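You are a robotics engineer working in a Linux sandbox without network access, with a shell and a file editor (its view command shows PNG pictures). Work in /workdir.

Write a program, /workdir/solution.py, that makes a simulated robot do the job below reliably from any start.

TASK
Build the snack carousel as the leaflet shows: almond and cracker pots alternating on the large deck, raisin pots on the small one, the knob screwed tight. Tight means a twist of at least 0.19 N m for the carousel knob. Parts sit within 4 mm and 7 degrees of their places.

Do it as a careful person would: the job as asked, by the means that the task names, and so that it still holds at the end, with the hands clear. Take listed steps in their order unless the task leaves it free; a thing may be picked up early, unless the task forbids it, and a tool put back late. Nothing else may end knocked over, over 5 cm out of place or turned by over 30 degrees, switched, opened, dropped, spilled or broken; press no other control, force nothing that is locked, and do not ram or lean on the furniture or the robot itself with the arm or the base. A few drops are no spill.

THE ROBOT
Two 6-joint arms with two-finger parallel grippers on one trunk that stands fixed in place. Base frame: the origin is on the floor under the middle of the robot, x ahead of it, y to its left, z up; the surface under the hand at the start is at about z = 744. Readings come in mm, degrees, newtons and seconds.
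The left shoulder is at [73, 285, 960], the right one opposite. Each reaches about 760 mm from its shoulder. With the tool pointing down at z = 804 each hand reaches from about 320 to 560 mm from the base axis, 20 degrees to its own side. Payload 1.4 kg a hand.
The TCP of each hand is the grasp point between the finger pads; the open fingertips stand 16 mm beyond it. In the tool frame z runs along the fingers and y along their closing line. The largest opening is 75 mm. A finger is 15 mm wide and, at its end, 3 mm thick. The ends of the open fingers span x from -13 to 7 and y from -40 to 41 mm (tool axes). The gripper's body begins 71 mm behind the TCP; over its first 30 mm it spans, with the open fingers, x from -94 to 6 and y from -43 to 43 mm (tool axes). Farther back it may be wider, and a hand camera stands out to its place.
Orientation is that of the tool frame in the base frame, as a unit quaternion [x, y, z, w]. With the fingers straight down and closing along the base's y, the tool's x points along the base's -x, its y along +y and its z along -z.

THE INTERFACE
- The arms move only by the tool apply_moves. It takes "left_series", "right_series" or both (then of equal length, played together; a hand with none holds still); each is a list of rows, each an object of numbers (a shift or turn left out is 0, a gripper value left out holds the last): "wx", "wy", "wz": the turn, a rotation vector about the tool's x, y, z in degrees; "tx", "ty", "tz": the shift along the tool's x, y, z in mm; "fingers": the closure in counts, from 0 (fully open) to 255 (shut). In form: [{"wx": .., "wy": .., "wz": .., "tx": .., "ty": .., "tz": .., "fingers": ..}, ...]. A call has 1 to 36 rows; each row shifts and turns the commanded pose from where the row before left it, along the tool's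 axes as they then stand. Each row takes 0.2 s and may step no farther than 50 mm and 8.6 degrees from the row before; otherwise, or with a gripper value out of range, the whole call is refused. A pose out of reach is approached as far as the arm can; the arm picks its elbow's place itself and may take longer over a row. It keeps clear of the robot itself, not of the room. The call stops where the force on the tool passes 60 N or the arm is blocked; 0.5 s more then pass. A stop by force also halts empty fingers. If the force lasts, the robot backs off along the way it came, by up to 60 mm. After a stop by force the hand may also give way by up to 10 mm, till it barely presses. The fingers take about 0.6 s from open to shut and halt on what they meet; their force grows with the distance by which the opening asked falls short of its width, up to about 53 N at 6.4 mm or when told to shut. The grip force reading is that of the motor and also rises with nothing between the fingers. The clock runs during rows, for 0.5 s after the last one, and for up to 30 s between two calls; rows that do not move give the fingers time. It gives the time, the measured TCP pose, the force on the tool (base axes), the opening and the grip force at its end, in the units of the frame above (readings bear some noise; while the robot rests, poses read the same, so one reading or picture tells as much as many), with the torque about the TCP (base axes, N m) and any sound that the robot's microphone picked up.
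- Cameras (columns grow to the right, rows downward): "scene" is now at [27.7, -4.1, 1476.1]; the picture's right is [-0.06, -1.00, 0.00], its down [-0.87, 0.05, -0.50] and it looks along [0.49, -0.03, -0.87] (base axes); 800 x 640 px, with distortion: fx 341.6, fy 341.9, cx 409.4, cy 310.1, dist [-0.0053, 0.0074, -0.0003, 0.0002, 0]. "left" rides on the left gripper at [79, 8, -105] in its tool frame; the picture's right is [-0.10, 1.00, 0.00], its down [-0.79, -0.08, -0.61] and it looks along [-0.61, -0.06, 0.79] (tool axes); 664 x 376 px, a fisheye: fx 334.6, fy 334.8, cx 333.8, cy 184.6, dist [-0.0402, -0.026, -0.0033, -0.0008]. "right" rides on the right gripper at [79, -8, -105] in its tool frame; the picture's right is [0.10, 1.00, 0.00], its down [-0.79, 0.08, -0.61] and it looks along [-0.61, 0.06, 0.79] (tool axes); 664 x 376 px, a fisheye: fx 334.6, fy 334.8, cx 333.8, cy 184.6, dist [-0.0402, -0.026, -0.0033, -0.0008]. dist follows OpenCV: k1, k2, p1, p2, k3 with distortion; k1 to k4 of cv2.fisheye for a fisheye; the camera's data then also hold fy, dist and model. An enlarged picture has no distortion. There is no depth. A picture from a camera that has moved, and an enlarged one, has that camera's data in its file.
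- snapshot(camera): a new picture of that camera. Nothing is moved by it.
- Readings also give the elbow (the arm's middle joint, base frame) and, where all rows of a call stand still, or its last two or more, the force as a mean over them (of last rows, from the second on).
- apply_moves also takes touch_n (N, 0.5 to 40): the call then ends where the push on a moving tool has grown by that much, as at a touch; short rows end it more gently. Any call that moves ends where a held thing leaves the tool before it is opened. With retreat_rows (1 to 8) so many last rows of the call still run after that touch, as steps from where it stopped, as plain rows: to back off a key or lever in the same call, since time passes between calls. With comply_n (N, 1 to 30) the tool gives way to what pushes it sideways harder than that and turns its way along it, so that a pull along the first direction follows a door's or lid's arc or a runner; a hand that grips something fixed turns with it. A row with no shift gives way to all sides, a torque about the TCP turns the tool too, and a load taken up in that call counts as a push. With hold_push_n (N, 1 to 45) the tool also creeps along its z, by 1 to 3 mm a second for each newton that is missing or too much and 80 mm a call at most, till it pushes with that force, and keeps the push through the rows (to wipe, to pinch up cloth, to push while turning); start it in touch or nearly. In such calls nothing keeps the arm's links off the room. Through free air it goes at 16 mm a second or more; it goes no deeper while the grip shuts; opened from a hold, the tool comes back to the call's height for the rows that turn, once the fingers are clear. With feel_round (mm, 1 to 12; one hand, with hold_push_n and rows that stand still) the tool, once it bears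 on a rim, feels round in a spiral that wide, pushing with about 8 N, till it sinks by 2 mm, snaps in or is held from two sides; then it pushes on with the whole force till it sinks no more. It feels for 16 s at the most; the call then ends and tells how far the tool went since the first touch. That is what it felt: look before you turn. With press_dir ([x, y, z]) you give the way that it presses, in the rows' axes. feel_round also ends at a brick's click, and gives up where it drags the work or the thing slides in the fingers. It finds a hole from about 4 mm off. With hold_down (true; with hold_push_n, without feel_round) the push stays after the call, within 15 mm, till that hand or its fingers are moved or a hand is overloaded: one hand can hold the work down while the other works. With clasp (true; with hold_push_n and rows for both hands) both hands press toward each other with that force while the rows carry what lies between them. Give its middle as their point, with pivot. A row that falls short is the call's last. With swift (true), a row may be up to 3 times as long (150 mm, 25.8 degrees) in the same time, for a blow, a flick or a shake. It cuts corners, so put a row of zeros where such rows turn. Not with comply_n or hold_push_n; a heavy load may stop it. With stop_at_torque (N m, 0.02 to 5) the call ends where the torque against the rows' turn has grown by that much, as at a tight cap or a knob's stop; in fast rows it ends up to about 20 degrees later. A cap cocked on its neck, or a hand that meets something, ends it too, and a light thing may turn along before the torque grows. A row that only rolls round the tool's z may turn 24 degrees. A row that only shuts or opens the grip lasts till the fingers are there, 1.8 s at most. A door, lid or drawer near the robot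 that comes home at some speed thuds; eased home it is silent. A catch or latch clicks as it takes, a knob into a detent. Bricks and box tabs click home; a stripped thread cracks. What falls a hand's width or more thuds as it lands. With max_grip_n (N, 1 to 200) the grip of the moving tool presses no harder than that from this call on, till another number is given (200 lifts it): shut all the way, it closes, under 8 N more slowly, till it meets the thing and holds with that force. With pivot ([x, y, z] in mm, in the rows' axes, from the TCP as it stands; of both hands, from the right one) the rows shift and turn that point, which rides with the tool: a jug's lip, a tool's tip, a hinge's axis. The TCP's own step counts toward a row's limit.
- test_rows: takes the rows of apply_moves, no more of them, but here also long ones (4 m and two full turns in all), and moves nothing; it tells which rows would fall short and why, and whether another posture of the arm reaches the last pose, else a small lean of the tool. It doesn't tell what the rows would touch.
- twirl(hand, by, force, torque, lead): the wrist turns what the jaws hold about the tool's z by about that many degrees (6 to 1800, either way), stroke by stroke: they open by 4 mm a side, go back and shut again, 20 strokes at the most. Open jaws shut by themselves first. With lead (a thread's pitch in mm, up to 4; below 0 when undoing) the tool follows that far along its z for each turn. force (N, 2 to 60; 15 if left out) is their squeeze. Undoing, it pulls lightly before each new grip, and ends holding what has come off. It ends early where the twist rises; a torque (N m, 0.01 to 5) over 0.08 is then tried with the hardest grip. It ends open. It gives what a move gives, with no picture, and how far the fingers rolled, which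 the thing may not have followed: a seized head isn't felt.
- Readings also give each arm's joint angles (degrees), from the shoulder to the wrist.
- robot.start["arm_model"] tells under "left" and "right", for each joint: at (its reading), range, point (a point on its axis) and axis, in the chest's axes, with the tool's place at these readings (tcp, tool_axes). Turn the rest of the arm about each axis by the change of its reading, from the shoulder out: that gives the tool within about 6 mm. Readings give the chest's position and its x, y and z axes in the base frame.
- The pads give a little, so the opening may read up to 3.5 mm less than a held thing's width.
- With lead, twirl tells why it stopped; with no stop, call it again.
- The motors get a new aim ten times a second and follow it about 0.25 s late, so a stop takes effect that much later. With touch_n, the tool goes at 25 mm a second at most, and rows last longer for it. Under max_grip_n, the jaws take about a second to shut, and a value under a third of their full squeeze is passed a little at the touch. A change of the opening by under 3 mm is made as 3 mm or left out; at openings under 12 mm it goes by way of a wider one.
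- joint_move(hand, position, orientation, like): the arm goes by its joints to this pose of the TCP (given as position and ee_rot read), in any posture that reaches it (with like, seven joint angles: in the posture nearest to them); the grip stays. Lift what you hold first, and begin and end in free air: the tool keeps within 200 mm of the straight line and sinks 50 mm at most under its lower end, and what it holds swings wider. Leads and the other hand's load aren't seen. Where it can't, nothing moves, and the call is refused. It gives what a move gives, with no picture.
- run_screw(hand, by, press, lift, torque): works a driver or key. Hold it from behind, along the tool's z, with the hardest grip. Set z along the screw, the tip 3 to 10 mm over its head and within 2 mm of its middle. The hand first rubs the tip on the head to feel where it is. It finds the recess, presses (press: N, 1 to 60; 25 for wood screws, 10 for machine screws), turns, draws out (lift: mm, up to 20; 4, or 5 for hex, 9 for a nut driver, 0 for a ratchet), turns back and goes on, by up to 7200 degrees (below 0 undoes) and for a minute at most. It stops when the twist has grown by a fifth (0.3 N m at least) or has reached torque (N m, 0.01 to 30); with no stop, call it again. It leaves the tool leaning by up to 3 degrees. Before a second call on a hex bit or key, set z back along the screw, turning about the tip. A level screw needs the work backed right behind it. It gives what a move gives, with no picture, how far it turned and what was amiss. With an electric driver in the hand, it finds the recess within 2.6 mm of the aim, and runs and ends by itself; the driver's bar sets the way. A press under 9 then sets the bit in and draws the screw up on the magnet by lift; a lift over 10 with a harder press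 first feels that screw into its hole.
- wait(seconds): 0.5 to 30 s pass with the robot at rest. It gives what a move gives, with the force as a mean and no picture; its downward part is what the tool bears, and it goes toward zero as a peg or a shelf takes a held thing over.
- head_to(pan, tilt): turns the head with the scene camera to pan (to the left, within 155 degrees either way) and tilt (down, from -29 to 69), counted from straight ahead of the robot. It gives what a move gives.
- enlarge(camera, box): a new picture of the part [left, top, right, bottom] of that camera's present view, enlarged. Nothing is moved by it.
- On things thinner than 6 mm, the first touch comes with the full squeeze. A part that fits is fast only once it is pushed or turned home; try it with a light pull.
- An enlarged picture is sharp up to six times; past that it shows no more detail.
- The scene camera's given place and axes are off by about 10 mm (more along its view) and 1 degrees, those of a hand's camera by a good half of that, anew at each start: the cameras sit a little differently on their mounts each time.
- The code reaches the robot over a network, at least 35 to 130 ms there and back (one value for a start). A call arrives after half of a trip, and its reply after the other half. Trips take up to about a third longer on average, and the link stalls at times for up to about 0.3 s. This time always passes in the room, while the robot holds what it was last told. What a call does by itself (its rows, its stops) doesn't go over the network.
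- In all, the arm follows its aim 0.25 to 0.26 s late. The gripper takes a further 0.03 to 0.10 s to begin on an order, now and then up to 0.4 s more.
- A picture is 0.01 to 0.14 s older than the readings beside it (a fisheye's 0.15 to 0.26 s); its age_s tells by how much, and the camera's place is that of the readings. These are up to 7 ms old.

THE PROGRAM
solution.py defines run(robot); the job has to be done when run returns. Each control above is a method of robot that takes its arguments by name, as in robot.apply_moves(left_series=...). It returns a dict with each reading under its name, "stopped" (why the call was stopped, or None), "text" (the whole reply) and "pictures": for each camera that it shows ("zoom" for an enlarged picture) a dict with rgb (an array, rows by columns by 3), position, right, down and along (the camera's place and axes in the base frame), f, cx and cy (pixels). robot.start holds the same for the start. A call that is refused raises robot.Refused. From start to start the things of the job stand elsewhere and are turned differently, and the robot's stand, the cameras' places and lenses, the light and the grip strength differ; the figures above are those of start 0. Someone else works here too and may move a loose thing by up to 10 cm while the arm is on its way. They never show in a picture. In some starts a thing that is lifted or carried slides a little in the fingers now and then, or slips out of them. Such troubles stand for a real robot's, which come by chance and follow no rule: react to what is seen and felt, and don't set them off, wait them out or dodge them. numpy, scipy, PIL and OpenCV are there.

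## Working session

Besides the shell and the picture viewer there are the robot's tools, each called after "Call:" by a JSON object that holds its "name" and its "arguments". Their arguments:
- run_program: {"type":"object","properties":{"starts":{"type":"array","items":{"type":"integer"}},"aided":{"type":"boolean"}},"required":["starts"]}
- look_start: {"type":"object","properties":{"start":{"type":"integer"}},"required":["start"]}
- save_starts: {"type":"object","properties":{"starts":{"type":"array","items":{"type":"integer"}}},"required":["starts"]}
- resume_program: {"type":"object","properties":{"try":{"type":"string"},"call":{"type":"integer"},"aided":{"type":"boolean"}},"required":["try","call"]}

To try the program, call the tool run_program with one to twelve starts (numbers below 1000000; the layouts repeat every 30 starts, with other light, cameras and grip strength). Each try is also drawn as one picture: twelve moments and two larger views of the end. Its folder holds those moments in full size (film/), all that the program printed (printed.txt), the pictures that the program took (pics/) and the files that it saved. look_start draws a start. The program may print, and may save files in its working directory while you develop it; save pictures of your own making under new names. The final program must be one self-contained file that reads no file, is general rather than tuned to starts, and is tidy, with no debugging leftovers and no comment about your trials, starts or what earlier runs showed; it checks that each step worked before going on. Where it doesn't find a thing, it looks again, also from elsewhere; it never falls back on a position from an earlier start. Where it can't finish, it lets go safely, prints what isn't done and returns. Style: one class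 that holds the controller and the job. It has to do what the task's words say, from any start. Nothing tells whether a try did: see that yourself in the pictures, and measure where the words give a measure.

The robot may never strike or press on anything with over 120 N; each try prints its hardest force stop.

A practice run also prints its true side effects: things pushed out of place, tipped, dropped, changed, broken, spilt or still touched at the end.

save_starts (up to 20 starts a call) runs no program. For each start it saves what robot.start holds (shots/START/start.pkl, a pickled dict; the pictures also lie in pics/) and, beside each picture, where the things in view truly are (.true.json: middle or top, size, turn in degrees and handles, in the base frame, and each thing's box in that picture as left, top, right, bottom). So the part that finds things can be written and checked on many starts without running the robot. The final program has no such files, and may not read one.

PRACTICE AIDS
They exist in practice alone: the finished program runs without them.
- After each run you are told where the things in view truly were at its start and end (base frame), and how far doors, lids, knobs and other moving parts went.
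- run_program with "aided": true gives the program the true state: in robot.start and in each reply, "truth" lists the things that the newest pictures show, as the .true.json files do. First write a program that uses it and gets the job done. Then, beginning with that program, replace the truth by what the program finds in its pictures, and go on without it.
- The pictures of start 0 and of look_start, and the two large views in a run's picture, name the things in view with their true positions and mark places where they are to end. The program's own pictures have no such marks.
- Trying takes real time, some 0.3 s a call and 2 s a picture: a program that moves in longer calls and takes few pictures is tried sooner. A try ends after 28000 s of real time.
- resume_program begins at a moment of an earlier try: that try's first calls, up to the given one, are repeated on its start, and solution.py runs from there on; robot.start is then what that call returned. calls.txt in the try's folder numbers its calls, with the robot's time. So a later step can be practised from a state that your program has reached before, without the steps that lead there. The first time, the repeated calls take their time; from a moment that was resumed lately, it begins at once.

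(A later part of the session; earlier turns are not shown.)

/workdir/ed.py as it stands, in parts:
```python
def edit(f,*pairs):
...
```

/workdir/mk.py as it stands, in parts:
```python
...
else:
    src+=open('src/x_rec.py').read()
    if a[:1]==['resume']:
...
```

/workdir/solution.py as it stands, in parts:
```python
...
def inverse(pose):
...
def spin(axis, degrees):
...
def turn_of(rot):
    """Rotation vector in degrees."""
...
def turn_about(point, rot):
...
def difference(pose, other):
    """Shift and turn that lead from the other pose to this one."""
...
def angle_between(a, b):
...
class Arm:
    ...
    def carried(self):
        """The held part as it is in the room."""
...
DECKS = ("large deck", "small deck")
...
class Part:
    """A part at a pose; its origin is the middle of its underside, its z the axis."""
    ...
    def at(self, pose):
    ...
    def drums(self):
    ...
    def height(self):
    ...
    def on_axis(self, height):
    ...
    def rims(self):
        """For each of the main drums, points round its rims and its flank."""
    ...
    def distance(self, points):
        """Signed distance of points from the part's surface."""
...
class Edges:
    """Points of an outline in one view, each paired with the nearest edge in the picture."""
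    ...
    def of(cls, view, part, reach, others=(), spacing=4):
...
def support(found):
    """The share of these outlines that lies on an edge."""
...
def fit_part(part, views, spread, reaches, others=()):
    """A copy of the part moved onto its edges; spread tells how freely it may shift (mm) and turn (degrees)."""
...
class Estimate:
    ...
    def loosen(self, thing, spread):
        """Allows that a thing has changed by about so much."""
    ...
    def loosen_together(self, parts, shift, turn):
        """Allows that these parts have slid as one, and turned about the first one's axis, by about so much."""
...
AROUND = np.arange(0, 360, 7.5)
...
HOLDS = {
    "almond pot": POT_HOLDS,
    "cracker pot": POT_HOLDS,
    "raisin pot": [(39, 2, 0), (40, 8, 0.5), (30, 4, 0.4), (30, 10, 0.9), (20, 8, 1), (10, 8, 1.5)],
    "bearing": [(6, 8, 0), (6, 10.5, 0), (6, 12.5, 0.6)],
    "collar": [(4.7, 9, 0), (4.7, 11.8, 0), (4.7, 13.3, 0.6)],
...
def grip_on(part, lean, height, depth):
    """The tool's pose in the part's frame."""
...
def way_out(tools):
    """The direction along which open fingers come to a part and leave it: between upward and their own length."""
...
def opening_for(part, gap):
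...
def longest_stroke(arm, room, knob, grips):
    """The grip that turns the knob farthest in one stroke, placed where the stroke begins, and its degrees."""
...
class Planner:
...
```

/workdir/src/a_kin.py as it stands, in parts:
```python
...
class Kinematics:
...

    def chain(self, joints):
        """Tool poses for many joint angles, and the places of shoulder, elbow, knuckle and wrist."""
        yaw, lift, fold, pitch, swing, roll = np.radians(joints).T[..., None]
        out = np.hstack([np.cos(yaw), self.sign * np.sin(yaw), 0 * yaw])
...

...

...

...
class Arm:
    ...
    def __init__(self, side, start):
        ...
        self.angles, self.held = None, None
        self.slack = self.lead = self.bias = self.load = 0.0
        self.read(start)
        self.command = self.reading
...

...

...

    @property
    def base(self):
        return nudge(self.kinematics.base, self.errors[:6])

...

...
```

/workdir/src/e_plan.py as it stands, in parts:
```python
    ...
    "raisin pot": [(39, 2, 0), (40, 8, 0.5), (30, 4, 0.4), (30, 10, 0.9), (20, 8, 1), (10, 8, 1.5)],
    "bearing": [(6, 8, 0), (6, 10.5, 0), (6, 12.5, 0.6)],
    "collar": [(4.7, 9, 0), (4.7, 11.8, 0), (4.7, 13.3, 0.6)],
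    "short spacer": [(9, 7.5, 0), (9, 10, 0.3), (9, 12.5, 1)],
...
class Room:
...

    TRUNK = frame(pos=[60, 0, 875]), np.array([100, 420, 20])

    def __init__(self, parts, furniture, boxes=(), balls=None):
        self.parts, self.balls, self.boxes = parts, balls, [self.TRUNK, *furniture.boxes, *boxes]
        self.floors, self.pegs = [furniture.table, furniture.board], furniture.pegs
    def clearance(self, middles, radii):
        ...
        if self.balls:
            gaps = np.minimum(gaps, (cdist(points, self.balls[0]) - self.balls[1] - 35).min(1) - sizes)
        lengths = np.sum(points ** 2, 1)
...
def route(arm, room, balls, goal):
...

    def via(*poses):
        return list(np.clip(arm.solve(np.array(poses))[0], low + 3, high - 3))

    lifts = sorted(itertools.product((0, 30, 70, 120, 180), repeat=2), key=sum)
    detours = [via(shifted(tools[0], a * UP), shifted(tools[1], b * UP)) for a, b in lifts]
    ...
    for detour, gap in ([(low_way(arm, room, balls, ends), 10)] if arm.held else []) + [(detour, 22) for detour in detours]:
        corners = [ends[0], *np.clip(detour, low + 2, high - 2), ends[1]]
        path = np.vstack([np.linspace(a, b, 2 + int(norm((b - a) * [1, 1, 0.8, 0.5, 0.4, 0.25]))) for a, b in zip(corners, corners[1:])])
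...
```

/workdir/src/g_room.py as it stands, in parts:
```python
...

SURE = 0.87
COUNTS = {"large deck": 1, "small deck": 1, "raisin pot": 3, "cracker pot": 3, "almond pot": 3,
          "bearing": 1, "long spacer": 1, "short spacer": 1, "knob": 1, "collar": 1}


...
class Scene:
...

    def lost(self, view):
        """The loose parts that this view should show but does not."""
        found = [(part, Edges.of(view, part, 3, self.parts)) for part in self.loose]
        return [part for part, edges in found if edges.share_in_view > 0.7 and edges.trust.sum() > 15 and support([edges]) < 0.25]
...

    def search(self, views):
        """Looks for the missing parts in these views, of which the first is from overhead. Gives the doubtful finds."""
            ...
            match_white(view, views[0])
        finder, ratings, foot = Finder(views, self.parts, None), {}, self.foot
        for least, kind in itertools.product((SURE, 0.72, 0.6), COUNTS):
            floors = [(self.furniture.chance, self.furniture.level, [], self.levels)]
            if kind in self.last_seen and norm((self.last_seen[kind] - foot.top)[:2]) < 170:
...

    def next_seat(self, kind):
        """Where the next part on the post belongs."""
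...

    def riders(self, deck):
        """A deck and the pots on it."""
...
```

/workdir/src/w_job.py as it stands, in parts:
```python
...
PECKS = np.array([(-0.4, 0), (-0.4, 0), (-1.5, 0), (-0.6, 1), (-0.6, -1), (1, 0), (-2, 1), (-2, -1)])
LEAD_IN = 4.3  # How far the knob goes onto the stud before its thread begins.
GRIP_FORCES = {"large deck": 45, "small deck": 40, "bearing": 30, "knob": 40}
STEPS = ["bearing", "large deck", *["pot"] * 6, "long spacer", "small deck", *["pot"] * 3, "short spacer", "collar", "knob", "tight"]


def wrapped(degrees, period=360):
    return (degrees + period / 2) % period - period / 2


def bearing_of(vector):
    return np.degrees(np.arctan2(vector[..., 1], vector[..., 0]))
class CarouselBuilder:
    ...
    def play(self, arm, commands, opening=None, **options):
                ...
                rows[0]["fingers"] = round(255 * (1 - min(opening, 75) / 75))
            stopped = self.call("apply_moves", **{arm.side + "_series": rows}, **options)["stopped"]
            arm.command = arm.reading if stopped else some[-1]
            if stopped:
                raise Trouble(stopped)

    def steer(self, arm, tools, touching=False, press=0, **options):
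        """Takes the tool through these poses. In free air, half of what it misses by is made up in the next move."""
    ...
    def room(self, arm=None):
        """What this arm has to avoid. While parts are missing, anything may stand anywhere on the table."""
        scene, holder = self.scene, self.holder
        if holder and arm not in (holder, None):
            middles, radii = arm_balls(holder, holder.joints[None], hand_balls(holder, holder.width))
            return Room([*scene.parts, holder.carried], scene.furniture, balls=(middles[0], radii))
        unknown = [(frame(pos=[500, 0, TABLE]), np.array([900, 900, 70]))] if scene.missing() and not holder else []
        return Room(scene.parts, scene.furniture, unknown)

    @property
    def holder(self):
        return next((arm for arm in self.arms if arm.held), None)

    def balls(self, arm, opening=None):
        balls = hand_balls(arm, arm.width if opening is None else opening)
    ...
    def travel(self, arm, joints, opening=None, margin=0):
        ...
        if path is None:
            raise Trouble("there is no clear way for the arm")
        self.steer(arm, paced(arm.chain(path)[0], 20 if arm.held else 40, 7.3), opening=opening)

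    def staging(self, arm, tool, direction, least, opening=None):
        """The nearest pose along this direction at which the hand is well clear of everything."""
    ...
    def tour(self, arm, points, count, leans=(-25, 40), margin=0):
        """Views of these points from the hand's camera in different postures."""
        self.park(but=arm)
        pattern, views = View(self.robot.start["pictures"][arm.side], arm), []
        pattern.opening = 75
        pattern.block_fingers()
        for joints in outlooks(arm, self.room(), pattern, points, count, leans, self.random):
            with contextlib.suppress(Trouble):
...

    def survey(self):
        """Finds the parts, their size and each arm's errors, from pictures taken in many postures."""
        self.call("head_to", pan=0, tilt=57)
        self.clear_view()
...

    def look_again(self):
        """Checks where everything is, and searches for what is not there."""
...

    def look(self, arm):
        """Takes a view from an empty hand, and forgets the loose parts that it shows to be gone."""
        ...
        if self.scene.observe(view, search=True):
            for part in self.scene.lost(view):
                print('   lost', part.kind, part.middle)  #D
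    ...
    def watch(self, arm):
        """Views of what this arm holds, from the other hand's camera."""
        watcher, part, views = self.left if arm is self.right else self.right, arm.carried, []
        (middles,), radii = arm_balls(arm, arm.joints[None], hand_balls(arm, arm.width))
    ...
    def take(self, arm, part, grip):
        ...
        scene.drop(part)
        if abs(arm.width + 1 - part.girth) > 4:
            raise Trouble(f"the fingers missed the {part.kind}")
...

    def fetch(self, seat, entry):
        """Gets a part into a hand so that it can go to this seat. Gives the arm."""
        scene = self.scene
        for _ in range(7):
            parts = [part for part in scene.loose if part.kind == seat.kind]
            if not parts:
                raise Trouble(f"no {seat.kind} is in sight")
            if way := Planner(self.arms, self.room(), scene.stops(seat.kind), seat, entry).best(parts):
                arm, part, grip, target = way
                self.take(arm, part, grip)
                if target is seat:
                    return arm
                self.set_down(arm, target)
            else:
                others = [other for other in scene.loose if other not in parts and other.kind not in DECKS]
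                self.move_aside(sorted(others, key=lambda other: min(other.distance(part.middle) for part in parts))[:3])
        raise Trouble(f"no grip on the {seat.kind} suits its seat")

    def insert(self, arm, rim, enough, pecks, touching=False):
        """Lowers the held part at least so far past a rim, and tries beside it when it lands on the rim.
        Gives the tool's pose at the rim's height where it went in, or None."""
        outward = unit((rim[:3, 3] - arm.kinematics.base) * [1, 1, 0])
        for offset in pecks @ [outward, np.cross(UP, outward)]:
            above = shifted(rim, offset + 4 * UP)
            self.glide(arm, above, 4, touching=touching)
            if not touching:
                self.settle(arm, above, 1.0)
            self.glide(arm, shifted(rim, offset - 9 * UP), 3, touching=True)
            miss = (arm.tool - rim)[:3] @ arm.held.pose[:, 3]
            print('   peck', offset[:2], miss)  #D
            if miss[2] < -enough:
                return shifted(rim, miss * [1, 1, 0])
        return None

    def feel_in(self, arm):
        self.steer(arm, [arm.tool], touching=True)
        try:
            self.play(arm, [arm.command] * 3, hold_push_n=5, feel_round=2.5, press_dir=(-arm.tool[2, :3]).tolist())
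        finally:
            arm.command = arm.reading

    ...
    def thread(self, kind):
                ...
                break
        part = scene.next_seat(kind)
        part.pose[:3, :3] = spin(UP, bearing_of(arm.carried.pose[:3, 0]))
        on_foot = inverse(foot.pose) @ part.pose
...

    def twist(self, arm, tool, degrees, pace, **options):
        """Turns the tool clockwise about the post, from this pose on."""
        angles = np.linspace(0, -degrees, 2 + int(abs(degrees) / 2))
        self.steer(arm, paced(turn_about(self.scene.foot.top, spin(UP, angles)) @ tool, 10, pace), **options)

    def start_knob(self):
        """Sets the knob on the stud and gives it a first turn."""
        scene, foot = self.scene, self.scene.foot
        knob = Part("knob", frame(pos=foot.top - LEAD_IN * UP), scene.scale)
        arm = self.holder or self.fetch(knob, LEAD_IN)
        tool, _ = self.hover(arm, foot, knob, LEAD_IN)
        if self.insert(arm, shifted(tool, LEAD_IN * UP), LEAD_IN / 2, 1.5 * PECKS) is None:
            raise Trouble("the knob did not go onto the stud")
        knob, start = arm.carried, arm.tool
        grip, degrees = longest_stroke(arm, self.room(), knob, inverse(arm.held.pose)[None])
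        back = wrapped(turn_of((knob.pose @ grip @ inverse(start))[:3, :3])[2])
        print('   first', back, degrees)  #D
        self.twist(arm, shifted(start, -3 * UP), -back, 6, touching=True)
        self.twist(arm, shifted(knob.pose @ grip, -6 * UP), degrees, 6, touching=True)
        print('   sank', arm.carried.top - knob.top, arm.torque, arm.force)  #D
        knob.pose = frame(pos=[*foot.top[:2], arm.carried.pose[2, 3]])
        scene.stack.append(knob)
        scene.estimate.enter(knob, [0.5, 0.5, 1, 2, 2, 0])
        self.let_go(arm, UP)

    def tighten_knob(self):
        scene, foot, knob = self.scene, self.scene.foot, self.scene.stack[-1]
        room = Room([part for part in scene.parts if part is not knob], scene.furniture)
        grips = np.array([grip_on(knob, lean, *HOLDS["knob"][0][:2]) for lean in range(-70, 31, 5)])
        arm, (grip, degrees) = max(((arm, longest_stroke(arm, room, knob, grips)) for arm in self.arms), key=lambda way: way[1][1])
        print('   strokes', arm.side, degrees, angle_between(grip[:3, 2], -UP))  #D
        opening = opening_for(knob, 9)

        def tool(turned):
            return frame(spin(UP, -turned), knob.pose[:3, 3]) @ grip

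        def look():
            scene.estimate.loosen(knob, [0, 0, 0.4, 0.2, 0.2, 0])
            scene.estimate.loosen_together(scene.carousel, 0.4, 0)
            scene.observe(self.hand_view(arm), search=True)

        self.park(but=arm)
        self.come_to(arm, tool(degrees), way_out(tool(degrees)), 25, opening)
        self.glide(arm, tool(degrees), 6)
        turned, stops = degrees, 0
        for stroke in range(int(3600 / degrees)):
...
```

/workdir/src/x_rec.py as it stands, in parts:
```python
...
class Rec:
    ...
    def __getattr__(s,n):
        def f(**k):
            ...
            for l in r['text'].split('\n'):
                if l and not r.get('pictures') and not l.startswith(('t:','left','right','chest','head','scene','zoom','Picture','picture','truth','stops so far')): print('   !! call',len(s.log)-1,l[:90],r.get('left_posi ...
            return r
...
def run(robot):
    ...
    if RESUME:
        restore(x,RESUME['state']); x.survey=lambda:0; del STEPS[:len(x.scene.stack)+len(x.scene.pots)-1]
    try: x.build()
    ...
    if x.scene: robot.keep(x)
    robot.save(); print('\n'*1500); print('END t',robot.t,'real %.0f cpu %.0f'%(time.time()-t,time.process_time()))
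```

```bash
cd /workdir && cat ed.py && cat > e1.py <<'E'
from ed import edit
edit('a_kin.py', '''        self.slack = self.lead = self.bias = self.load = 0.0
''','''        self.slack = self.lead = self.bias = self.load = self.drift = 0.0
''','''    def chain(self, joints):
        poses, places = self.kinematics.chain(joints)
        return self.base''','''    def spans(self, part):
        """Whether the fingers stand as far apart as this part is wide."""
        return abs(self.width + 1 - part.girth) < 4

    def chain(self, joints):
        poses, places = self.kinematics.chain(joints)
        return self.base''')
edit('e_plan.py','''    TRUNK = frame(pos=[60, 0, 875]), np.array([100, 420, 20])
''','''    BODY = (frame(pos=[60, 0, 875]), np.array([100, 420, 20])), (frame(pos=[-20, 0, 1200]), np.array([50, 55, 350]))
''','[self.TRUNK, *furniture','[*self.BODY, *furniture','self.balls[1] - 35)','self.balls[1] - 45)',
'(6, 12.5, 0.6)],','(6, 12.5, 0.6), (8.3, 12.5, 1.2)],','(4.7, 13.3, 0.6)],','(4.7, 13.3, 0.6), (7.3, 13.3, 1.2)],',
('''    lifts = sorted(itertools.product((0, 30''','''        corners = [ends[0], *np.clip'''),
'''    inward = unit((arm.kinematics.base - tools[:, :3, 3]) * [1, 1, 0])
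    dodges = np.array(list(itertools.product(itertools.product((0, 30, 70, 120, 180), (0, 60, 130)), repeat=2)))
    detours = [via(shifted(tools, dodge[:, :1] * UP + dodge[:, 1:] * inward)) for dodge in dodges[norm(dodges).sum(1).argsort()]]
    random = np.random.default_rng(0)
    for first, last in [via(shifted(tools, random.normal([-20, 0, 80], 45, (2, 3)))) for _ in range(60)]:
        detours.append([first, (first + last) / 2 + random.normal([0, -15, 0, 0, 0, 0], 10).clip(-20, 20), last])
    choices = [(low_way(arm, room, balls, ends), 10)] if arm.held else []
    choices += [(detour, 22) for detour in detours]
    best, best_slack = None, -np.inf
    for detour, gap in choices:
''','''    def via(*poses):
        return list(np.clip(arm.solve(np.array(poses))[0], low + 3, high - 3))''','''    def via(poses):
        return np.clip(arm.solve(poses)[0], low + 3, high - 3)''')
edit('w_job.py',
('''            stopped = self.call("apply_moves"''','''    def steer('''),
'''            reply = self.call("apply_moves", **{arm.side + "_series": rows}, **options)
            arm.command, arm.drift = some[-1], arm.drift + 1
            if stopped := reply["stopped"] or next((reply[key] for key in reply if "out of reach" in key), None):
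                self.anchor(arm, arm.reading)
                raise Trouble(stopped)

    def anchor(self, arm, command):
        """Names the commanded pose outright: after a stop or very many rows it is only roughly known."""
        arm.command, arm.drift = command, np.inf
        with contextlib.suppress(Trouble):
            self.call("joint_move", hand=arm.side, position=command[:3, 3].tolist(), like=np.insert(arm.angles, 2, 0).tolist(),
                      orientation=Rotation.from_matrix(command[:3, :3]).as_quat().tolist())
            arm.drift = 0

''',
('''        scene, holder = self.scene, self.holder
''','''    @property
    def holder'''),
'''        scene, holder = self.scene, self.holder
        unknown = [(frame(pos=[500, 0, TABLE]), np.array([900, 900, 70]))] if scene.missing() and not holder else []
        if arm is None:
            return Room(scene.parts, scene.furniture, unknown)
        other = self.other(arm)
        (middles,), radii = arm_balls(other, other.joints[None], hand_balls(other, other.width))
        return Room(scene.parts + ([other.carried] if other.held else []), scene.furniture, unknown, (middles, radii))

    def other(self, arm):
        return self.left if arm is self.right else self.right

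''',
'''            raise Trouble("there is no clear way for the arm")
''','''            raise Trouble("there is no clear way for the arm")
        if arm.drift > 40:
            self.anchor(arm, arm.command)
''',
'outlooks(arm, self.room(), pattern','outlooks(arm, self.room(arm), pattern',
('''        watcher, part, views = self.left if''','''        self.park(but=arm)
        return views'''),
'''        watcher, part, views = self.other(arm), arm.carried, []
        room = self.room(watcher)
        middles, radii = room.balls
        for joints in vantages(watcher, room, part, arm.tool[:3, 1], 1 if part.kind in POTS else 2):
            with contextlib.suppress(Trouble):
                self.travel(watcher, joints, 75, 10)
            if norm(watcher.joints - joints) < 15:
                views.append(view := self.hand_view(watcher, part.middle - 25 * UP))
                nearer = norm(middles - view.eye) < norm(part.middle - view.eye)
                view.block_balls(middles[nearer], radii[nearer] + 2)
''',
'if abs(arm.width + 1 - part.girth) > 4:','if not arm.spans(part):',
'''            arm.command = arm.reading

    # ---- the steps''','''            self.anchor(arm, arm.reading)

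    # ---- the steps''',
)
E
python3 e1.py && grep -n "def fetch" -B10 -A18 src/w_job.py | head -5; cat src/c_view.py
```

```text
def edit(f,*pairs):
    s=open('/workdir/src/'+f).read()
    for a,b in zip(pairs[::2],pairs[1::2]):
        if isinstance(a,tuple): i=s.index(a[0]); j=s.index(a[1],i) if a[1] else len(s); s=s[:i]+b+s[j:]
        else: assert s.count(a)>=1,(f,a); s=s.replace(a,b)
    open('/workdir/src/'+f,'w').write(s)
358-
359-    def move_aside(self, parts):
360-        """Sets one of these parts down at a free spot: the first one that can be taken."""
361-        for part in parts:
362-            stops = self.scene.stops(part.kind)
# ---------------------------------------------------------------- pictures


def sample(image, pixels):
    grid = np.asarray(pixels, np.float32).reshape(-1, pixels.shape[-2], 2)
    values = cv2.remap(image, grid, None, cv2.INTER_LINEAR, borderMode=cv2.BORDER_REPLICATE)
    return values.reshape(pixels.shape[:-1] + image.shape[2:])


class View:
    """A picture with its camera."""

    def __init__(self, picture, carrier=None):
        self.rgb, self.carrier = picture["rgb"], carrier
        if isinstance(carrier, Arm):
            self.angles, self.slack, self.opening = carrier.angles, carrier.slack, carrier.width
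        axes = np.stack([picture["right"], picture["down"], picture["along"]], 1)
        self.pose = frame(Rotation.from_matrix(axes).as_matrix(), picture["position"])
        self.focal = np.array([picture["f"], picture.get("fy", picture["f"])], float)
        self.middle = np.array([picture["cx"], picture["cy"]], float)
        self.fisheye = picture.get("model") == "fisheye"
        self.dist = np.array(picture.get("dist", np.zeros(5)), float)
        self.size = np.array(self.rgb.shape[1::-1])
        self.blocked = np.zeros(self.rgb.shape[:2], np.uint8)

    @property
    def eye(self):
        return self.pose[:3, 3]

    @cached_property
    def tones(self):
        """Brightness and two colour differences, the latter stressed so that shadows count less."""
        smooth = cv2.GaussianBlur(self.rgb.astype(np.float32), (0, 0), 0.8)
        return smooth @ np.array([[1 / 3, 1, 0.4], [1 / 3, -1, 0.4], [1 / 3, 0, -0.8]], np.float32)

    @cached_property
    def grain(self):
        """Edge strength (0 to 1) times the cosine and sine of twice the edge normal's direction."""
        dx, dy = (cv2.Sobel(self.tones, cv2.CV_32F, i, 1 - i, scale=1 / 8) for i in (1, 0))
        grain = np.dstack([np.sum(dx * dx - dy * dy, 2), np.sum(2 * dx * dy, 2)])
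        grain = cv2.GaussianBlur(grain, (0, 0), 1.2) / (self.tones[..., :1] + 25) ** 2
        return grain / (norm(grain)[..., None] + 0.03 ** 2)

    def project(self, points, pose=None):
        pose = self.pose if pose is None else pose
        local = (np.asarray(points, float) - pose[:3, 3]) @ pose[:3, :3]
        k = self.dist
        if self.fisheye:
            radius = np.maximum(np.hypot(local[..., 0], local[..., 1]), 1e-9)
            t = np.minimum(np.arctan2(radius, local[..., 2]), 1.3)
            flat = local[..., :2] * (t * np.polyval([*k[::-1], 1], t * t) / radius)[..., None]
        else:
            flat = local[..., :2] / np.maximum(local[..., 2:], 1.0)
            if k.any():
                r2 = np.sum(flat ** 2, -1, keepdims=True)
                flat = flat * (1 + k[0] * r2 + k[1] * r2 ** 2 + 2 * (flat @ k[[3, 2]])[..., None]) + r2 * k[[3, 2]]
        return flat * self.focal + self.middle

    def rays(self, pixels):
        flat = (np.asarray(pixels, float) - self.middle) / self.focal
        if self.fisheye:
            bent = t = np.maximum(norm(flat), 1e-9)
            for _ in range(8):
                t = bent / np.polyval([*self.dist[::-1], 1], np.minimum(t * t, 1.7))
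            flat = flat * (np.tan(np.minimum(t, 1.4)) / bent)[..., None]
        return unit(np.concatenate([flat, np.ones_like(flat[..., :1])], -1)) @ self.pose[:3, :3].T

    def at_height(self, pixels, z):
        rays = self.rays(pixels)
        return self.eye + rays * (z - self.eye[2]) / rays[..., 2:]

    def pixels_per_mm(self, point):
        return self.focal[0] / norm(point - self.eye)

    def shows(self, points, border=3, pose=None):
        """Which points lie in the picture and clear of the robot."""
        pixels = self.project(points, pose)
        inside = np.all((pixels >= border) & (pixels < self.size - 1 - border), -1)
        if self.fisheye:
            inside &= norm(pixels - self.middle) < 0.9 * self.focal[0]
        index = np.clip(np.round(pixels), 0, self.size - 1).astype(int)
        return inside & (self.blocked[index[..., 1], index[..., 0]] == 0)

    def block_fingers(self):
        self.blocked[:] = 0
        finger = np.vstack([FINGER_OUTLINE, (8, 25, -58), (-10, 25, -80), (-70, 0, -56)]) + [0, self.opening / 2, 0]
        body = np.array([(8, 62, -56), (8, -62, -56), (8, -62, -90), (8, 62, -90)], float)
        for corners in (finger, finger * [1, -1, 1], body):
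            border = np.linspace(corners, np.roll(corners, -1, 0), 6, axis=1).reshape(-1, 3)
            border = [np.round(self.project(border, self.carrier.lens)).astype(np.int32)]
            cv2.fillPoly(self.blocked, border, 1)
            cv2.polylines(self.blocked, border, True, 1, int(5 + self.focal[0] / 200))

    def block_balls(self, middles, radii):
        for pixel, size in zip(self.project(middles), radii * self.pixels_per_mm(middles)):
            if norm(pixel - self.middle) < 2 * self.size[0]:
                cv2.circle(self.blocked, pixel.round().astype(int).tolist(), int(size), 1, -1)


class Edges:
    """Points of an outline in one view, each paired with the nearest edge in the picture."""

    def __init__(self, view, points, tangents, trust, reach):
        self.view, self.points, self.trust = view, points, trust
        self.pixels = view.project(points)
        self.flow = (view.project(points[:, None] + 0.1 * np.eye(3)) - self.pixels[:, None]) / 0.1
        along = unit(np.einsum("pi,pij->pj", tangents, self.flow))
        self.normals = along[:, ::-1] * [1, -1]
        self.tolerance = 0.6 * reach
        self.offsets, contrast = self.search(along, reach) if reach and len(points) else np.zeros((2, len(points)))
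        self.weights = trust * np.clip(contrast / 0.05 - 0.2, 0, 1)

    @classmethod
    def of(cls, view, part, reach, others=(), spacing=4):
        local, tangents, tags = part.outline(view.eye, max(1.2, spacing / view.pixels_per_mm(part.middle)))
        points, trust = carry(part.pose, local), edge_trust(part.kind, tags)
        seen = view.shows(points) & (trust > 0)
        for other in in_front_of(part, others, view.eye) if seen.any() else ():
            back = inverse(other.pose)
            seen &= ~other.hides(carry(back, points), carry(back, view.eye), 0.8)
        edges = cls(view, points[seen], tangents[seen] @ part.pose[:3, :3].T, trust[seen], reach)
        edges.drums, edges.share_in_view = tags[seen, 0], trust[seen].sum() / max(trust.sum(), 1e-9)
        return edges

    def search(self, along, reach):
        steps = np.arange(-np.ceil(reach) - 2, np.ceil(reach) + 2.1, 0.5)
        line = self.pixels[:, None] + steps[:, None] * self.normals[:, None]
        profile = sum(sample(self.view.tones, line + k * along[:, None]) for k in (-1.5, 0, 1.5)) / 3
        slope = norm(profile[:, 3:] - profile[:, :-3]) / 1.5
        steps = (steps[3:] + steps[:-3]) / 2
        contrast = slope / (profile[:, :, 0].mean(1, keepdims=True) + 25)
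        peak = (slope[:, 1:-1] >= slope[:, :-2]) & (slope[:, 1:-1] > slope[:, 2:])
        merit = (contrast / (contrast + 0.08) * np.exp(-0.5 * (steps / reach) ** 2))[:, 1:-1] * peak
        row, best = np.arange(len(line)), merit.argmax(1) + 1
        before, here, after = (slope[row, best + k] for k in (-1, 0, 1))
        fine = np.clip(0.5 * (after - before) / np.maximum(2 * here - before - after, 1e-6), -1, 1)
        return steps[best] + 0.5 * fine, contrast[row, best] * peak.any(1)

    def slopes(self, about):
        """How far each point moves toward its edge as the outline shifts, turns and grows (percent) about a point."""
        push, lever = np.einsum("pij,pj->pi", self.flow, self.normals), self.points - about
        return np.column_stack([push, np.radians(np.cross(lever, push)), np.sum(lever * push, 1) / 100])

    def equations(self, slopes, step):
        """Normal equations for the step onto the edges, with outliers held down."""
        misses = (self.offsets - slopes @ step) / self.tolerance
        weighted = slopes.T * self.weights / (1 + misses ** 2) ** 2 / max(self.tolerance, 1) ** 2
        return weighted @ slopes, weighted @ self.offsets

    @property
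    def met(self):
        return np.sum(self.weights * np.exp(-0.5 * (self.offsets / self.tolerance) ** 2))


def support(found):
    """The share of these outlines that lies on an edge."""
    return sum(edges.met for edges in found) / (sum(edges.trust.sum() for edges in found) + 4)


def edge_trust(kind, tags):
    """Glass, bright metal and the creases of plain parts show poor edges."""
    drum, edge, crease = tags.T
    trust = np.where(crease & (edge < BORE_TOP), 0.4, 1.0)
    if kind in POTS:
        trust[drum == 1] *= 0.2
    elif kind == "bearing":
        trust = np.where((drum == 0) & np.isin(edge, (TOP, BORE_TOP)), 1.0, 0.5 * (drum < 2))
    elif kind == "knob":
        trust[crease == 1] = 0.15
    elif kind in DECKS:
        trust[(drum > 1) & (crease == 1)] = 0
        trust[drum < 2] *= 0.5
    return trust


def in_front_of(part, others, eye):
    others = [other for other in others if other is not part]
    if not others:
        return []
    sights = np.array([thing.middle - eye for thing in (part, *others)])
    spreads = np.degrees([np.hypot(thing.radius, thing.height / 2) for thing in (part, *others)] / norm(sights))
    return [others[i] for i in np.flatnonzero(angle_between(sights[1:], sights[0]) < spreads[1:] + spreads[0])]


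def step_onto(found, about, moved, spread):
    """A shift and turn toward the edges; what has been moved so far is drawn to zero as the spread says."""
    step, prior = np.zeros(6), np.diag(np.maximum(spread, 1e-4) ** -2.0)
    slopes = [edges.slopes(about)[:, :6] for edges in found]
    for _ in range(3):
        terms = [edges.equations(slope, step) for edges, slope in zip(found, slopes)]
        step = np.linalg.solve(prior + sum(term[0] for term in terms), sum(term[1] for term in terms) - prior @ moved)
    return step


def fit_part(part, views, spread, reaches, others=()):
    """A copy of the part moved onto its edges; spread tells how freely it may shift (mm) and turn (degrees)."""
    others = [other for other in others if other is not part]
    part, moved = part.at(part.pose), np.zeros(6)
    for reach in reaches:
        step = step_onto([Edges.of(view, part, reach, others) for view in views], part.middle, moved, spread)
        part.adjust(step)
        moved += step
    return part


def find_slide(part, tool, views, others):
    """A copy of a held part, slid and tipped between the pads to where the views show its edges."""
    grid = np.mgrid[-15:16, -15:16].T
    shifts, tried = grid @ tool[:3, [0, 2]].T, []
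    grains = [cv2.GaussianBlur(view.grain * (view.blocked == 0)[..., None], (0, 0), 0.6 * view.pixels_per_mm(part.middle))
              for view in views]
    for tip in np.linspace(-30, 30, 61 if part.kind in DECKS else 25):
        tipped = part.at(turn_about(carry(tool, 8 * UP), spin(tool[:3, 1], tip)) @ part.pose)
        merit = -0.015 * len(views) * np.hypot(norm(grid) / 10, tip / 20)
        for view, grain in zip(views, grains):
            edges = Edges.of(view, tipped, 0, others, 7)
            if len(edges.points):
                pixels = edges.pixels + np.tensordot(shifts, edges.flow, (2, 1))
                agreement = np.einsum("ijpk,pk,p->ij", sample(grain, pixels), doubled(edges.normals), edges.trust)
                merit += (0.2 * agreement + 0.8 * ndimage.maximum_filter(agreement, 3)) / (edges.trust.sum() + 8)
        tried.append((merit.max(), shifted(tipped.pose, shifts.reshape(-1, 3)[merit.argmax()])))
    return part.at(max(tried, key=lambda entry: entry[0])[1])


def fit_mount(views, mount):
    """The camera's true pose in the tool frame, from the fingers, which alone stay sharp in the mean of many views."""
    mean = copy.copy(views[0])
    mean.tones = np.mean([view.tones for view in views], 0)
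    points, tangents = finger_edges(np.mean([view.opening for view in views]))
    mean.pose = mount
    normals = Edges(mean, points, tangents, np.ones(len(points)), 1).normals
    shifts = np.mgrid[-18:19:2, -18:19:2, -18:19:2].reshape(3, -1).T
    pixels = mean.project(points - shifts[:, None])
    shade = np.log(cv2.GaussianBlur(mean.tones[..., 0], (0, 0), 1.5) + 10)
    mean.pose = shifted(mount, shifts[np.sum(sample(shade, pixels + 3 * normals) - sample(shade, pixels - 3 * normals), 1).argmax()])
    for reach in (6, 4, 3, 2, 2):
        edges = Edges(mean, points, tangents, np.ones(len(points)), reach)
        mean.pose = nudge(mean.eye, -step_onto([edges], mean.eye, difference(mount, mean.pose), [12] * 3 + [1.2] * 3)) @ mean.pose
    return mean.pose, support([edges])


def doubled(normals):
    return np.stack([normals[..., 0] ** 2 - normals[..., 1] ** 2, 2 * normals[..., 0] * normals[..., 1]], -1)
```

```bash
cd /workdir && cat > e1.py <<'E'
from ed import edit
edit('w_job.py',
('LEAD_IN = 4.3','def wrapped'),
'''GRIP_FORCES = {"large deck": 45, "small deck": 40, "bearing": 30, "knob": 40}
PITCH = 1.5
TIGHT = 0.19  # N m
TWIST_DOUBT = 0.14  # By how many N m the joints' friction may overstate a twist.
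HOLD_DOWN = 22  # Newtons on the knob that keep the foot from turning along.


''',
('    def fetch(','    def feel_in'),
'''    def fetch(self, seat, entry):
        """Gets a part into a hand so that it can go to this seat. Gives the arm."""
        scene = self.scene

        def plan(parts, without=()):
            room = Room([part for part in scene.parts if part not in without], scene.furniture)
            return Planner(self.arms, room, scene.stops(seat.kind), seat, entry).best(parts)

        for _ in range(7):
            parts = [part for part in scene.loose if part.kind == seat.kind]
            parts = [part for part in parts if part in scene.in_the_sweep()] or parts
            if not parts:
                raise Trouble(f"no {seat.kind} is in sight")
            if way := plan(parts):
                arm, part, grip, target = way
                self.take(arm, part, grip)
                if target is seat:
                    return arm
                self.set_down(arm, target)
                continue
            others = [other for other in scene.loose if other not in parts and other.kind not in DECKS]
            others = sorted(others, key=lambda other: min(other.distance(part.middle) for part in parts))[:4]
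            if not plan(parts, others):
                break
            self.move_aside(sorted(others, key=lambda other: not plan(parts, [other])))
        raise Trouble(f"no grip on the {seat.kind} suits its seat")

    def peck(self, arm, rim, offset, touching=False):
        """Lowers the held part toward a rim and past it. Gives where it has got to, counted from the rim."""
        above = shifted(rim, offset + 4 * UP)
        self.glide(arm, above, 4, touching=touching)
        if not touching:
            self.settle(arm, above, 1.0)
        self.glide(arm, shifted(rim, offset - 9 * UP), 3, touching=True)
        print('   peck', offset[:2], (arm.tool - rim)[:3] @ arm.held.pose[:, 3])  #D
        return (arm.tool - rim)[:3] @ arm.held.pose[:, 3]

    def insert(self, arm, rim, enough, pecks, touching=False):
        """Lowers the held part at least so far past a rim, and tries beside it when it lands on the rim.
        Gives the tool's pose at the rim's height where it went in, or None."""
        outward = unit((rim[:3, 3] - arm.kinematics.base) * [1, 1, 0])
        for offset in pecks @ [outward, np.cross(UP, outward)]:
            miss = self.peck(arm, rim, offset, touching)
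            if miss[2] < -enough:
                return shifted(rim, miss * [1, 1, 0])
        return None

''',
('    # ---- the steps','        part = scene.next_seat(kind)\n'),
'''    def slide_down(self, arm, shoulder, height):
        """Takes the held part from the stud over the post's shoulder, and on until the tool is at this height."""
        if self.insert(arm, shoulder, 3.5, PECKS, touching=True) is None:
            with contextlib.suppress(Trouble):
                self.feel_in(arm)
            print('   felt', (arm.tool - shoulder)[:3, 3])  #D
            if arm.tool[2, 3] > shoulder[2, 3] - 4:
                raise Trouble(f"the {arm.held.kind} did not go over the post")
        end, way = frame(shoulder[:3, :3], [*arm.tool[:2, 3], height]), arm.tool[2, 3] - height
        for rest in np.linspace(way, 0, 2 + int(abs(way) / 25))[1:]:
            self.glide(arm, shifted(end, rest * UP), 7, touching=True)
            print('   slide', (arm.tool - shifted(end, rest * UP))[:3, 3], arm.force)  #D
            if arm.tool[2, 3] > height + rest + 15:
                break

    # ---- the steps

    def thread(self, kind):
        """Puts a part on the post."""
        scene, foot = self.scene, self.scene.foot
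        while kind == "large deck" and not self.holder and scene.in_the_sweep():
            self.move_aside(scene.in_the_sweep())
        seat = scene.next_seat(kind)
        entry, stud = foot.top[2] - seat.pose[2, 3], foot.height - foot.drums[1, 3]
        arm = self.holder or self.fetch(seat, entry)
        tool, short = self.hover(arm, foot, scene.next_seat(kind), entry)
        rim = self.insert(arm, shifted(tool, entry * UP), 3.5, 2 * PECKS)
        scene.estimate.loosen_together(scene.carousel, 0.5, 0)
        if rim is None:
            raise Trouble(f"the {kind} did not go over the stud")
        self.slide_down(arm, shifted(rim, -stud * UP), tool[2, 3] + short)
''',
('    def start_knob(self):',None),
'''    def start_knob(self):
        """Sets the knob on the stud and gives it a first turn."""
        scene, foot = self.scene, self.scene.foot
        arm = self.holder or self.fetch(scene.next_seat("knob"), LEAD_IN)
        rim = shifted(self.hover(arm, foot, scene.next_seat("knob"), LEAD_IN)[0], LEAD_IN * UP)
        beside_the_hole = self.peck(arm, rim, 5.5 * rim[:3, 1])
        if self.insert(arm, rim, 0.6 * LEAD_IN - beside_the_hole[2], 1.5 * PECKS) is None:
            raise Trouble("the knob did not go onto the stud")
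        knob, start = arm.carried, arm.tool
        grip, degrees = longest_stroke(arm, self.room(), knob, inverse(arm.held.pose)[None])
        back = wrapped(turn_of((knob.pose @ grip @ inverse(start))[:3, :3])[2])
        print('   first', back, degrees)  #D
        if degrees > 0:
            self.twist(arm, shifted(start, -3 * UP), -back, 6, touching=True)
            self.twist(arm, shifted(knob.pose @ grip, -6 * UP), degrees, 6, touching=True)
        print('   sank', arm.carried.top - knob.top, arm.torque, arm.force)  #D
        knob.pose = frame(pos=[*foot.top[:2], arm.carried.pose[2, 3]])
        scene.stack.append(knob)
        scene.estimate.enter(knob, [0.5, 0.5, 1.5, 2, 2, 0])
        scene.estimate.loosen_together(scene.carousel, 3, 0)
        self.let_go(arm, UP)

    def find_knob(self, arm):
        """Measures anew where the knob is on the post; turning it may shift the whole carousel."""
        scene, knob, view = self.scene, self.scene.stack[-1], self.hand_view(arm)
        for shift in 0.7, 8:
            scene.estimate.loosen(knob, [0, 0, shift / 2, 0.2, 0.2, 0])
            scene.estimate.loosen_together(scene.carousel, shift, 0)
            before = knob.top  #D
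            if scene.estimate.observe(view, scene.stack[-3:], scene.parts, search=True):
                print('   knob', view.n, '%.2f' % support([Edges.of(view, knob, 3, scene.parts)]), knob.top - before, 'gap %.1f' % scene.knob_gap)  #D
                return
        scene.drop(knob)
        raise Trouble("the knob is not on the post")

    def wrench(self, arm, tool):
        """Turns the gripped knob on little by little. Gives how far, and the twist that it then holds against."""
        self.steer(arm, [tool] * 8, touching=True, press=HOLD_DOWN)
        twists = [0, 0]
        for degrees in range(2, 17, 2):
            self.steer(arm, [self.turned(tool, degrees)], touching=True, press=HOLD_DOWN)
            twists.append(arm.torque[2])
            if np.mean(twists[-3:]) > 2 * TIGHT + TWIST_DOUBT:
                break
        print('      wrench', np.array(twists[2:]) * 100, difference(arm.tool, self.turned(tool, degrees)))  #D
        return degrees, np.mean(twists[-3:]) - TWIST_DOUBT

    def stroke(self, arm, tool, degrees):
        """Grips the knob, turns it until it resists, and lets go. Gives how far it turned, and whether it is tight."""
        knob, twist = self.scene.stack[-1], 0
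        press, pace = (HOLD_DOWN, 4) if self.scene.knob_gap < 5 else (6, 7)
        self.set_fingers(arm, 0, 5, max_grip_n=50)
        if not arm.spans(knob):
            raise Trouble("the fingers missed the knob")
        self.steer(arm, [tool] * (1 + press // 3), touching=True, press=press)
        try:
            self.twist(arm, tool, degrees, pace, touching=True, press=press, stop_at_torque=0.18 + press / 150)
        except Trouble:
            degrees = -turn_of((arm.tool @ inverse(tool))[:3, :3])[2]
            more, twist = self.wrench(arm, self.turned(tool, degrees))
            degrees += more
        print('   stroke gap %.1f turned %.0f' % (self.scene.knob_gap, degrees), difference(arm.tool, self.turned(tool, degrees)), (arm.torque * 100), arm.force)  #D
        self.steer(arm, [self.turned(tool, degrees)] * int(1 - arm.load / 0.3), touching=True)
        self.set_fingers(arm, opening_for(knob, 9))
        knob.pose = shifted(knob.pose, -degrees / 360 * PITCH * UP)
        return degrees, twist > TIGHT

    def tighten_knob(self):
        scene, knob = self.scene, self.scene.stack[-1]
        room = Room([part for part in scene.parts if part is not knob], scene.furniture)
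        grips = np.array([grip_on(knob, lean, *HOLDS["knob"][0][:2]) for lean in range(-70, 31, 5)])
        arm, (grip, degrees) = max(((arm, longest_stroke(arm, room, knob, grips)) for arm in self.arms), key=lambda way: way[1][1])
        print('   strokes', arm.side, degrees, angle_between(grip[:3, 2], -UP))  #D

        def tool(turned):
            return frame(spin(UP, -turned), knob.pose[:3, 3]) @ grip

        self.park(but=arm)
        self.come_to(arm, tool(degrees), way_out(tool(degrees)), 25, opening_for(knob, 9))
        self.find_knob(arm)
        self.glide(arm, tool(degrees), 6)
        turned, tight = degrees, False
        for count in range(int(3600 / degrees)):
            if count % 3 == 0:
                self.find_knob(arm)
            self.twist(arm, tool(turned), -turned, 7.3)
            if count % 3 != 2:
                self.find_knob(arm)
            self.settle(arm, tool(0), 1.0, 1)
            turned, tight = self.stroke(arm, tool(0), degrees)
            if tight:
                break
        self.find_knob(arm)
        self.glide(arm, self.staging(arm, arm.tool, way_out(arm.tool), 25))
        if not tight or scene.knob_gap > 6:
            raise Trouble("the knob jams above its seat" if tight else "the knob does not get tight")

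    # ---- the whole job

    def next_step(self):
        """Adds the next part to the carousel. Tells whether the carousel is finished with that."""
        kind = self.scene.next_kind
        if kind == "pot":
            self.place_pot()
        elif kind == "knob":
            self.start_knob()
        elif kind:
            self.thread(kind)
        else:
            self.tighten_knob()
        return not kind

    def withdraw(self, keep_hold=False):
        """After a mishap: sets down what is held, unless it is to be kept, and gets the empty hands clear."""
        for arm in self.arms:
            if arm.held and not arm.spans(arm.held):
                self.scene.last_seen[arm.held.kind] = arm.tool[:3, 3]
                arm.held, arm.load = None, 0
            if norm(arm.joints - PARKED) > 12:
                if not arm.held:
                    self.set_fingers(arm, arm.width + 11)
                self.glide(arm, self.staging(arm, arm.tool, UP, 20))
        self.park(but=self.holder)
        if self.holder and not keep_hold:
            self.put_away(self.holder)
            self.park()

    def report(self, finished):
        """Prints what is not done."""
        scene = self.scene
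        undone = [f"put on the {kind}" for kind in ORDER[len(scene.carousel) - 1 if scene else 0:]]
        if finished:
            self.park()
            undone = [f"check the {part.kind}, which is not seen at its place" for part in scene.lost(self.head_view(), scene.pots)]
        else:
            undone.append("screw the knob tight")
        print("Not done: " + ", ".join(undone) if undone else "The carousel is built and its knob is tight.")

    def build(self):
        for pan, tilt in (0, 57), (4, 52), (-4, 61):
            with attempting("finding the parts"):
                self.survey(pan, tilt)
                break
        finished, failures = False, 0
        while self.scene and not finished and failures < 8:
            print('STEP', self.scene.next_kind, failures, 'call', len(self.robot.log) - 1, 't', self.robot.t); self.robot.keep(self)  #D
            failures += 1
            with attempting(self.scene.next_kind or "tightening"):
                if failures > 1 or self.scene.missing():
                    self.withdraw(keep_hold=failures % 2 == 0)
                    if not self.holder:
                        self.look_again()
                finished, failures = self.next_step(), 0
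        for _ in range(0 if finished or not self.scene else 3):
            with attempting("letting go"):
                self.withdraw()
        with attempting("the last look"):
            self.report(finished)


''',
'''    def twist(self, arm, tool, degrees, pace, **options):
        """Turns the tool clockwise about the post, from this pose on."""
        angles = np.linspace(0, -degrees, 2 + int(abs(degrees) / 2))
        self.steer(arm, paced(turn_about(self.scene.foot.top, spin(UP, angles)) @ tool, 10, pace), **options)
''','''    def turned(self, tool, degrees):
        """The tool's pose turned clockwise about the post."""
        return turn_about(self.scene.foot.top, spin(-UP, degrees)) @ tool

    def twist(self, arm, tool, degrees, pace, **options):
        self.steer(arm, paced(self.turned(tool, np.linspace(0, degrees, 2 + int(abs(degrees) / 2))), 10, pace), **options)
''',
'''    def survey(self):''','''    def survey(self, pan, tilt):''','pan=0, tilt=57','pan=pan, tilt=tilt',
('    def look_again(self):','    def look(self'),
'''    def head_view(self):
        """Takes a view from overhead and corrects the scene by it."""
        scene, view = self.scene, self.overhead_view()
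        view.carrier, view.pose = scene.head, scene.head.pose
        scene.follow_carousel(view)
        scene.observe(view)
        return view

    def look_again(self):
        """Checks where everything is, and searches for what is not there."""
        view = self.head_view()
        for part in self.scene.lost(view, self.scene.loose):
            self.scene.drop(part)
        self.hunt([view])

''','self.scene.lost(view):','self.scene.lost(view, self.scene.loose):',
'''def bearing_of(vector):''','''@contextlib.contextmanager
def attempting(step):
    try:
        yield
    except Trouble as trouble:
        print(f"Trouble ({step}): {trouble}")


def bearing_of(vector):''',
'''        unknown = [(frame(pos=[500, 0, TABLE]), np.array([900, 900, 70]))] if scene.missing() and not holder else []
        if arm is None:
            return Room(scene.parts, scene.furniture, unknown)
''','''        unknown = [(frame(pos=[500, 0, TABLE]), np.array([900, 900, 70]))] if scene.missing() and not holder else []
        if arm is None:
            return Room(scene.parts, scene.furniture, unknown)
''')
edit('g_room.py',
'''    def lost(self, view):
        """The loose parts that this view should show but does not."""
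        found = [(part, Edges.of(view, part, 3, self.parts)) for part in self.loose]''',
'''    def lost(self, view, parts):
        """Those of these parts that the view should show but does not."""
        found = [(part, Edges.of(view, part, 3, self.parts)) for part in parts]''',
'SURE = 0.87\n','''SURE = 0.87
LEAD_IN = 4.3  # How far the knob goes onto the stud before its thread begins.
ORDER = ["bearing", "large deck", *["pot"] * 6, "long spacer", "small deck", *["pot"] * 3, "short spacer", "collar", "knob"]
''',
('    def next_seat(self','    def riders'),
'''    def in_the_sweep(self):
        return [part for part in self.loose if part.kind not in DECKS
                and norm((np.vstack(list(part.rims())) - self.foot.top)[:, :2]).min() < self.sweep]

    @property
    def next_kind(self):
        """What the leaflet has next; None once all parts are on."""
        return [*ORDER, None][len(self.carousel) - 1]

    def next_seat(self, kind):
        """Where the next part on the post belongs; for the knob, where its thread begins."""
        foot, below = self.foot, self.stack[-1]
        top = foot.top - LEAD_IN * UP if kind == "knob" else foot.on_axis(foot.drums[0, 3]) if below is foot else below.top
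        return Part(kind, frame(pos=[*foot.pose[:2, 3], top[2]]), self.scale)

    @property
    def knob_gap(self):
        """How far the knob on the stud is above the post's shoulder."""
        return self.stack[-1].pose[2, 3] - self.foot.on_axis(self.foot.drums[1, 3])[2]

''',
'''        finder, ratings, foot = Finder(views, self.parts, None), {}, self.foot
''','''        finder, ratings, foot = Finder(views, self.parts, None), {}, self.foot
        self.search_post(finder)
''',
'''    def search(self, views):''','''    def search_post(self, finder):
        """Looks whether the part that belongs on the post next, and was lost by it, has ended up at its seat."""
        kind = self.next_kind
        if kind in self.missing() and kind in self.last_seen and norm((self.last_seen[kind] - self.foot.top)[:2]) < 20:
            seat = self.next_seat(kind)
            moves = frame(spin(UP, AROUND[:16])) if kind in DECKS else frame(pos=-UP * np.arange(9 if kind == "knob" else 1)[:, None])
            fits = [fit_part(seat.at(seat.pose @ move), finder.views, [1, 1, 1, 1, 1, 5], (3, 2), self.parts) for move in moves]
            ratings = [finder.rate(part, finder.views)[0] for part in fits]
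            print('  on post', kind, max(ratings))  #D
            if max(ratings) > 0.72:
                self.stack.append(part := fits[np.argmax(ratings)])
                self.estimate.enter(part, [0.5, 0.5, 0.5, 0.5, 0.5, 2 * (kind in DECKS)])
                finder.known.append(part)

    def search(self, views):''')
edit('x_rec.py','''        restore(x,RESUME['state']); x.survey=lambda:0; del STEPS[:len(x.scene.stack)+len(x.scene.pots)-1]''','''        restore(x,RESUME['state']); x.survey=lambda*a:0''',
'''not l.startswith(('t:','left','right',''','''not l.startswith(('t:','left_','right_','left joints','right joints',''',"print('\\n'*1500)","print(' '*1700)")
E
python3 e1.py && python3 mk.py && python3 -m pyflakes solution.py 2>/dev/null | head
```

```text
(no output)
```

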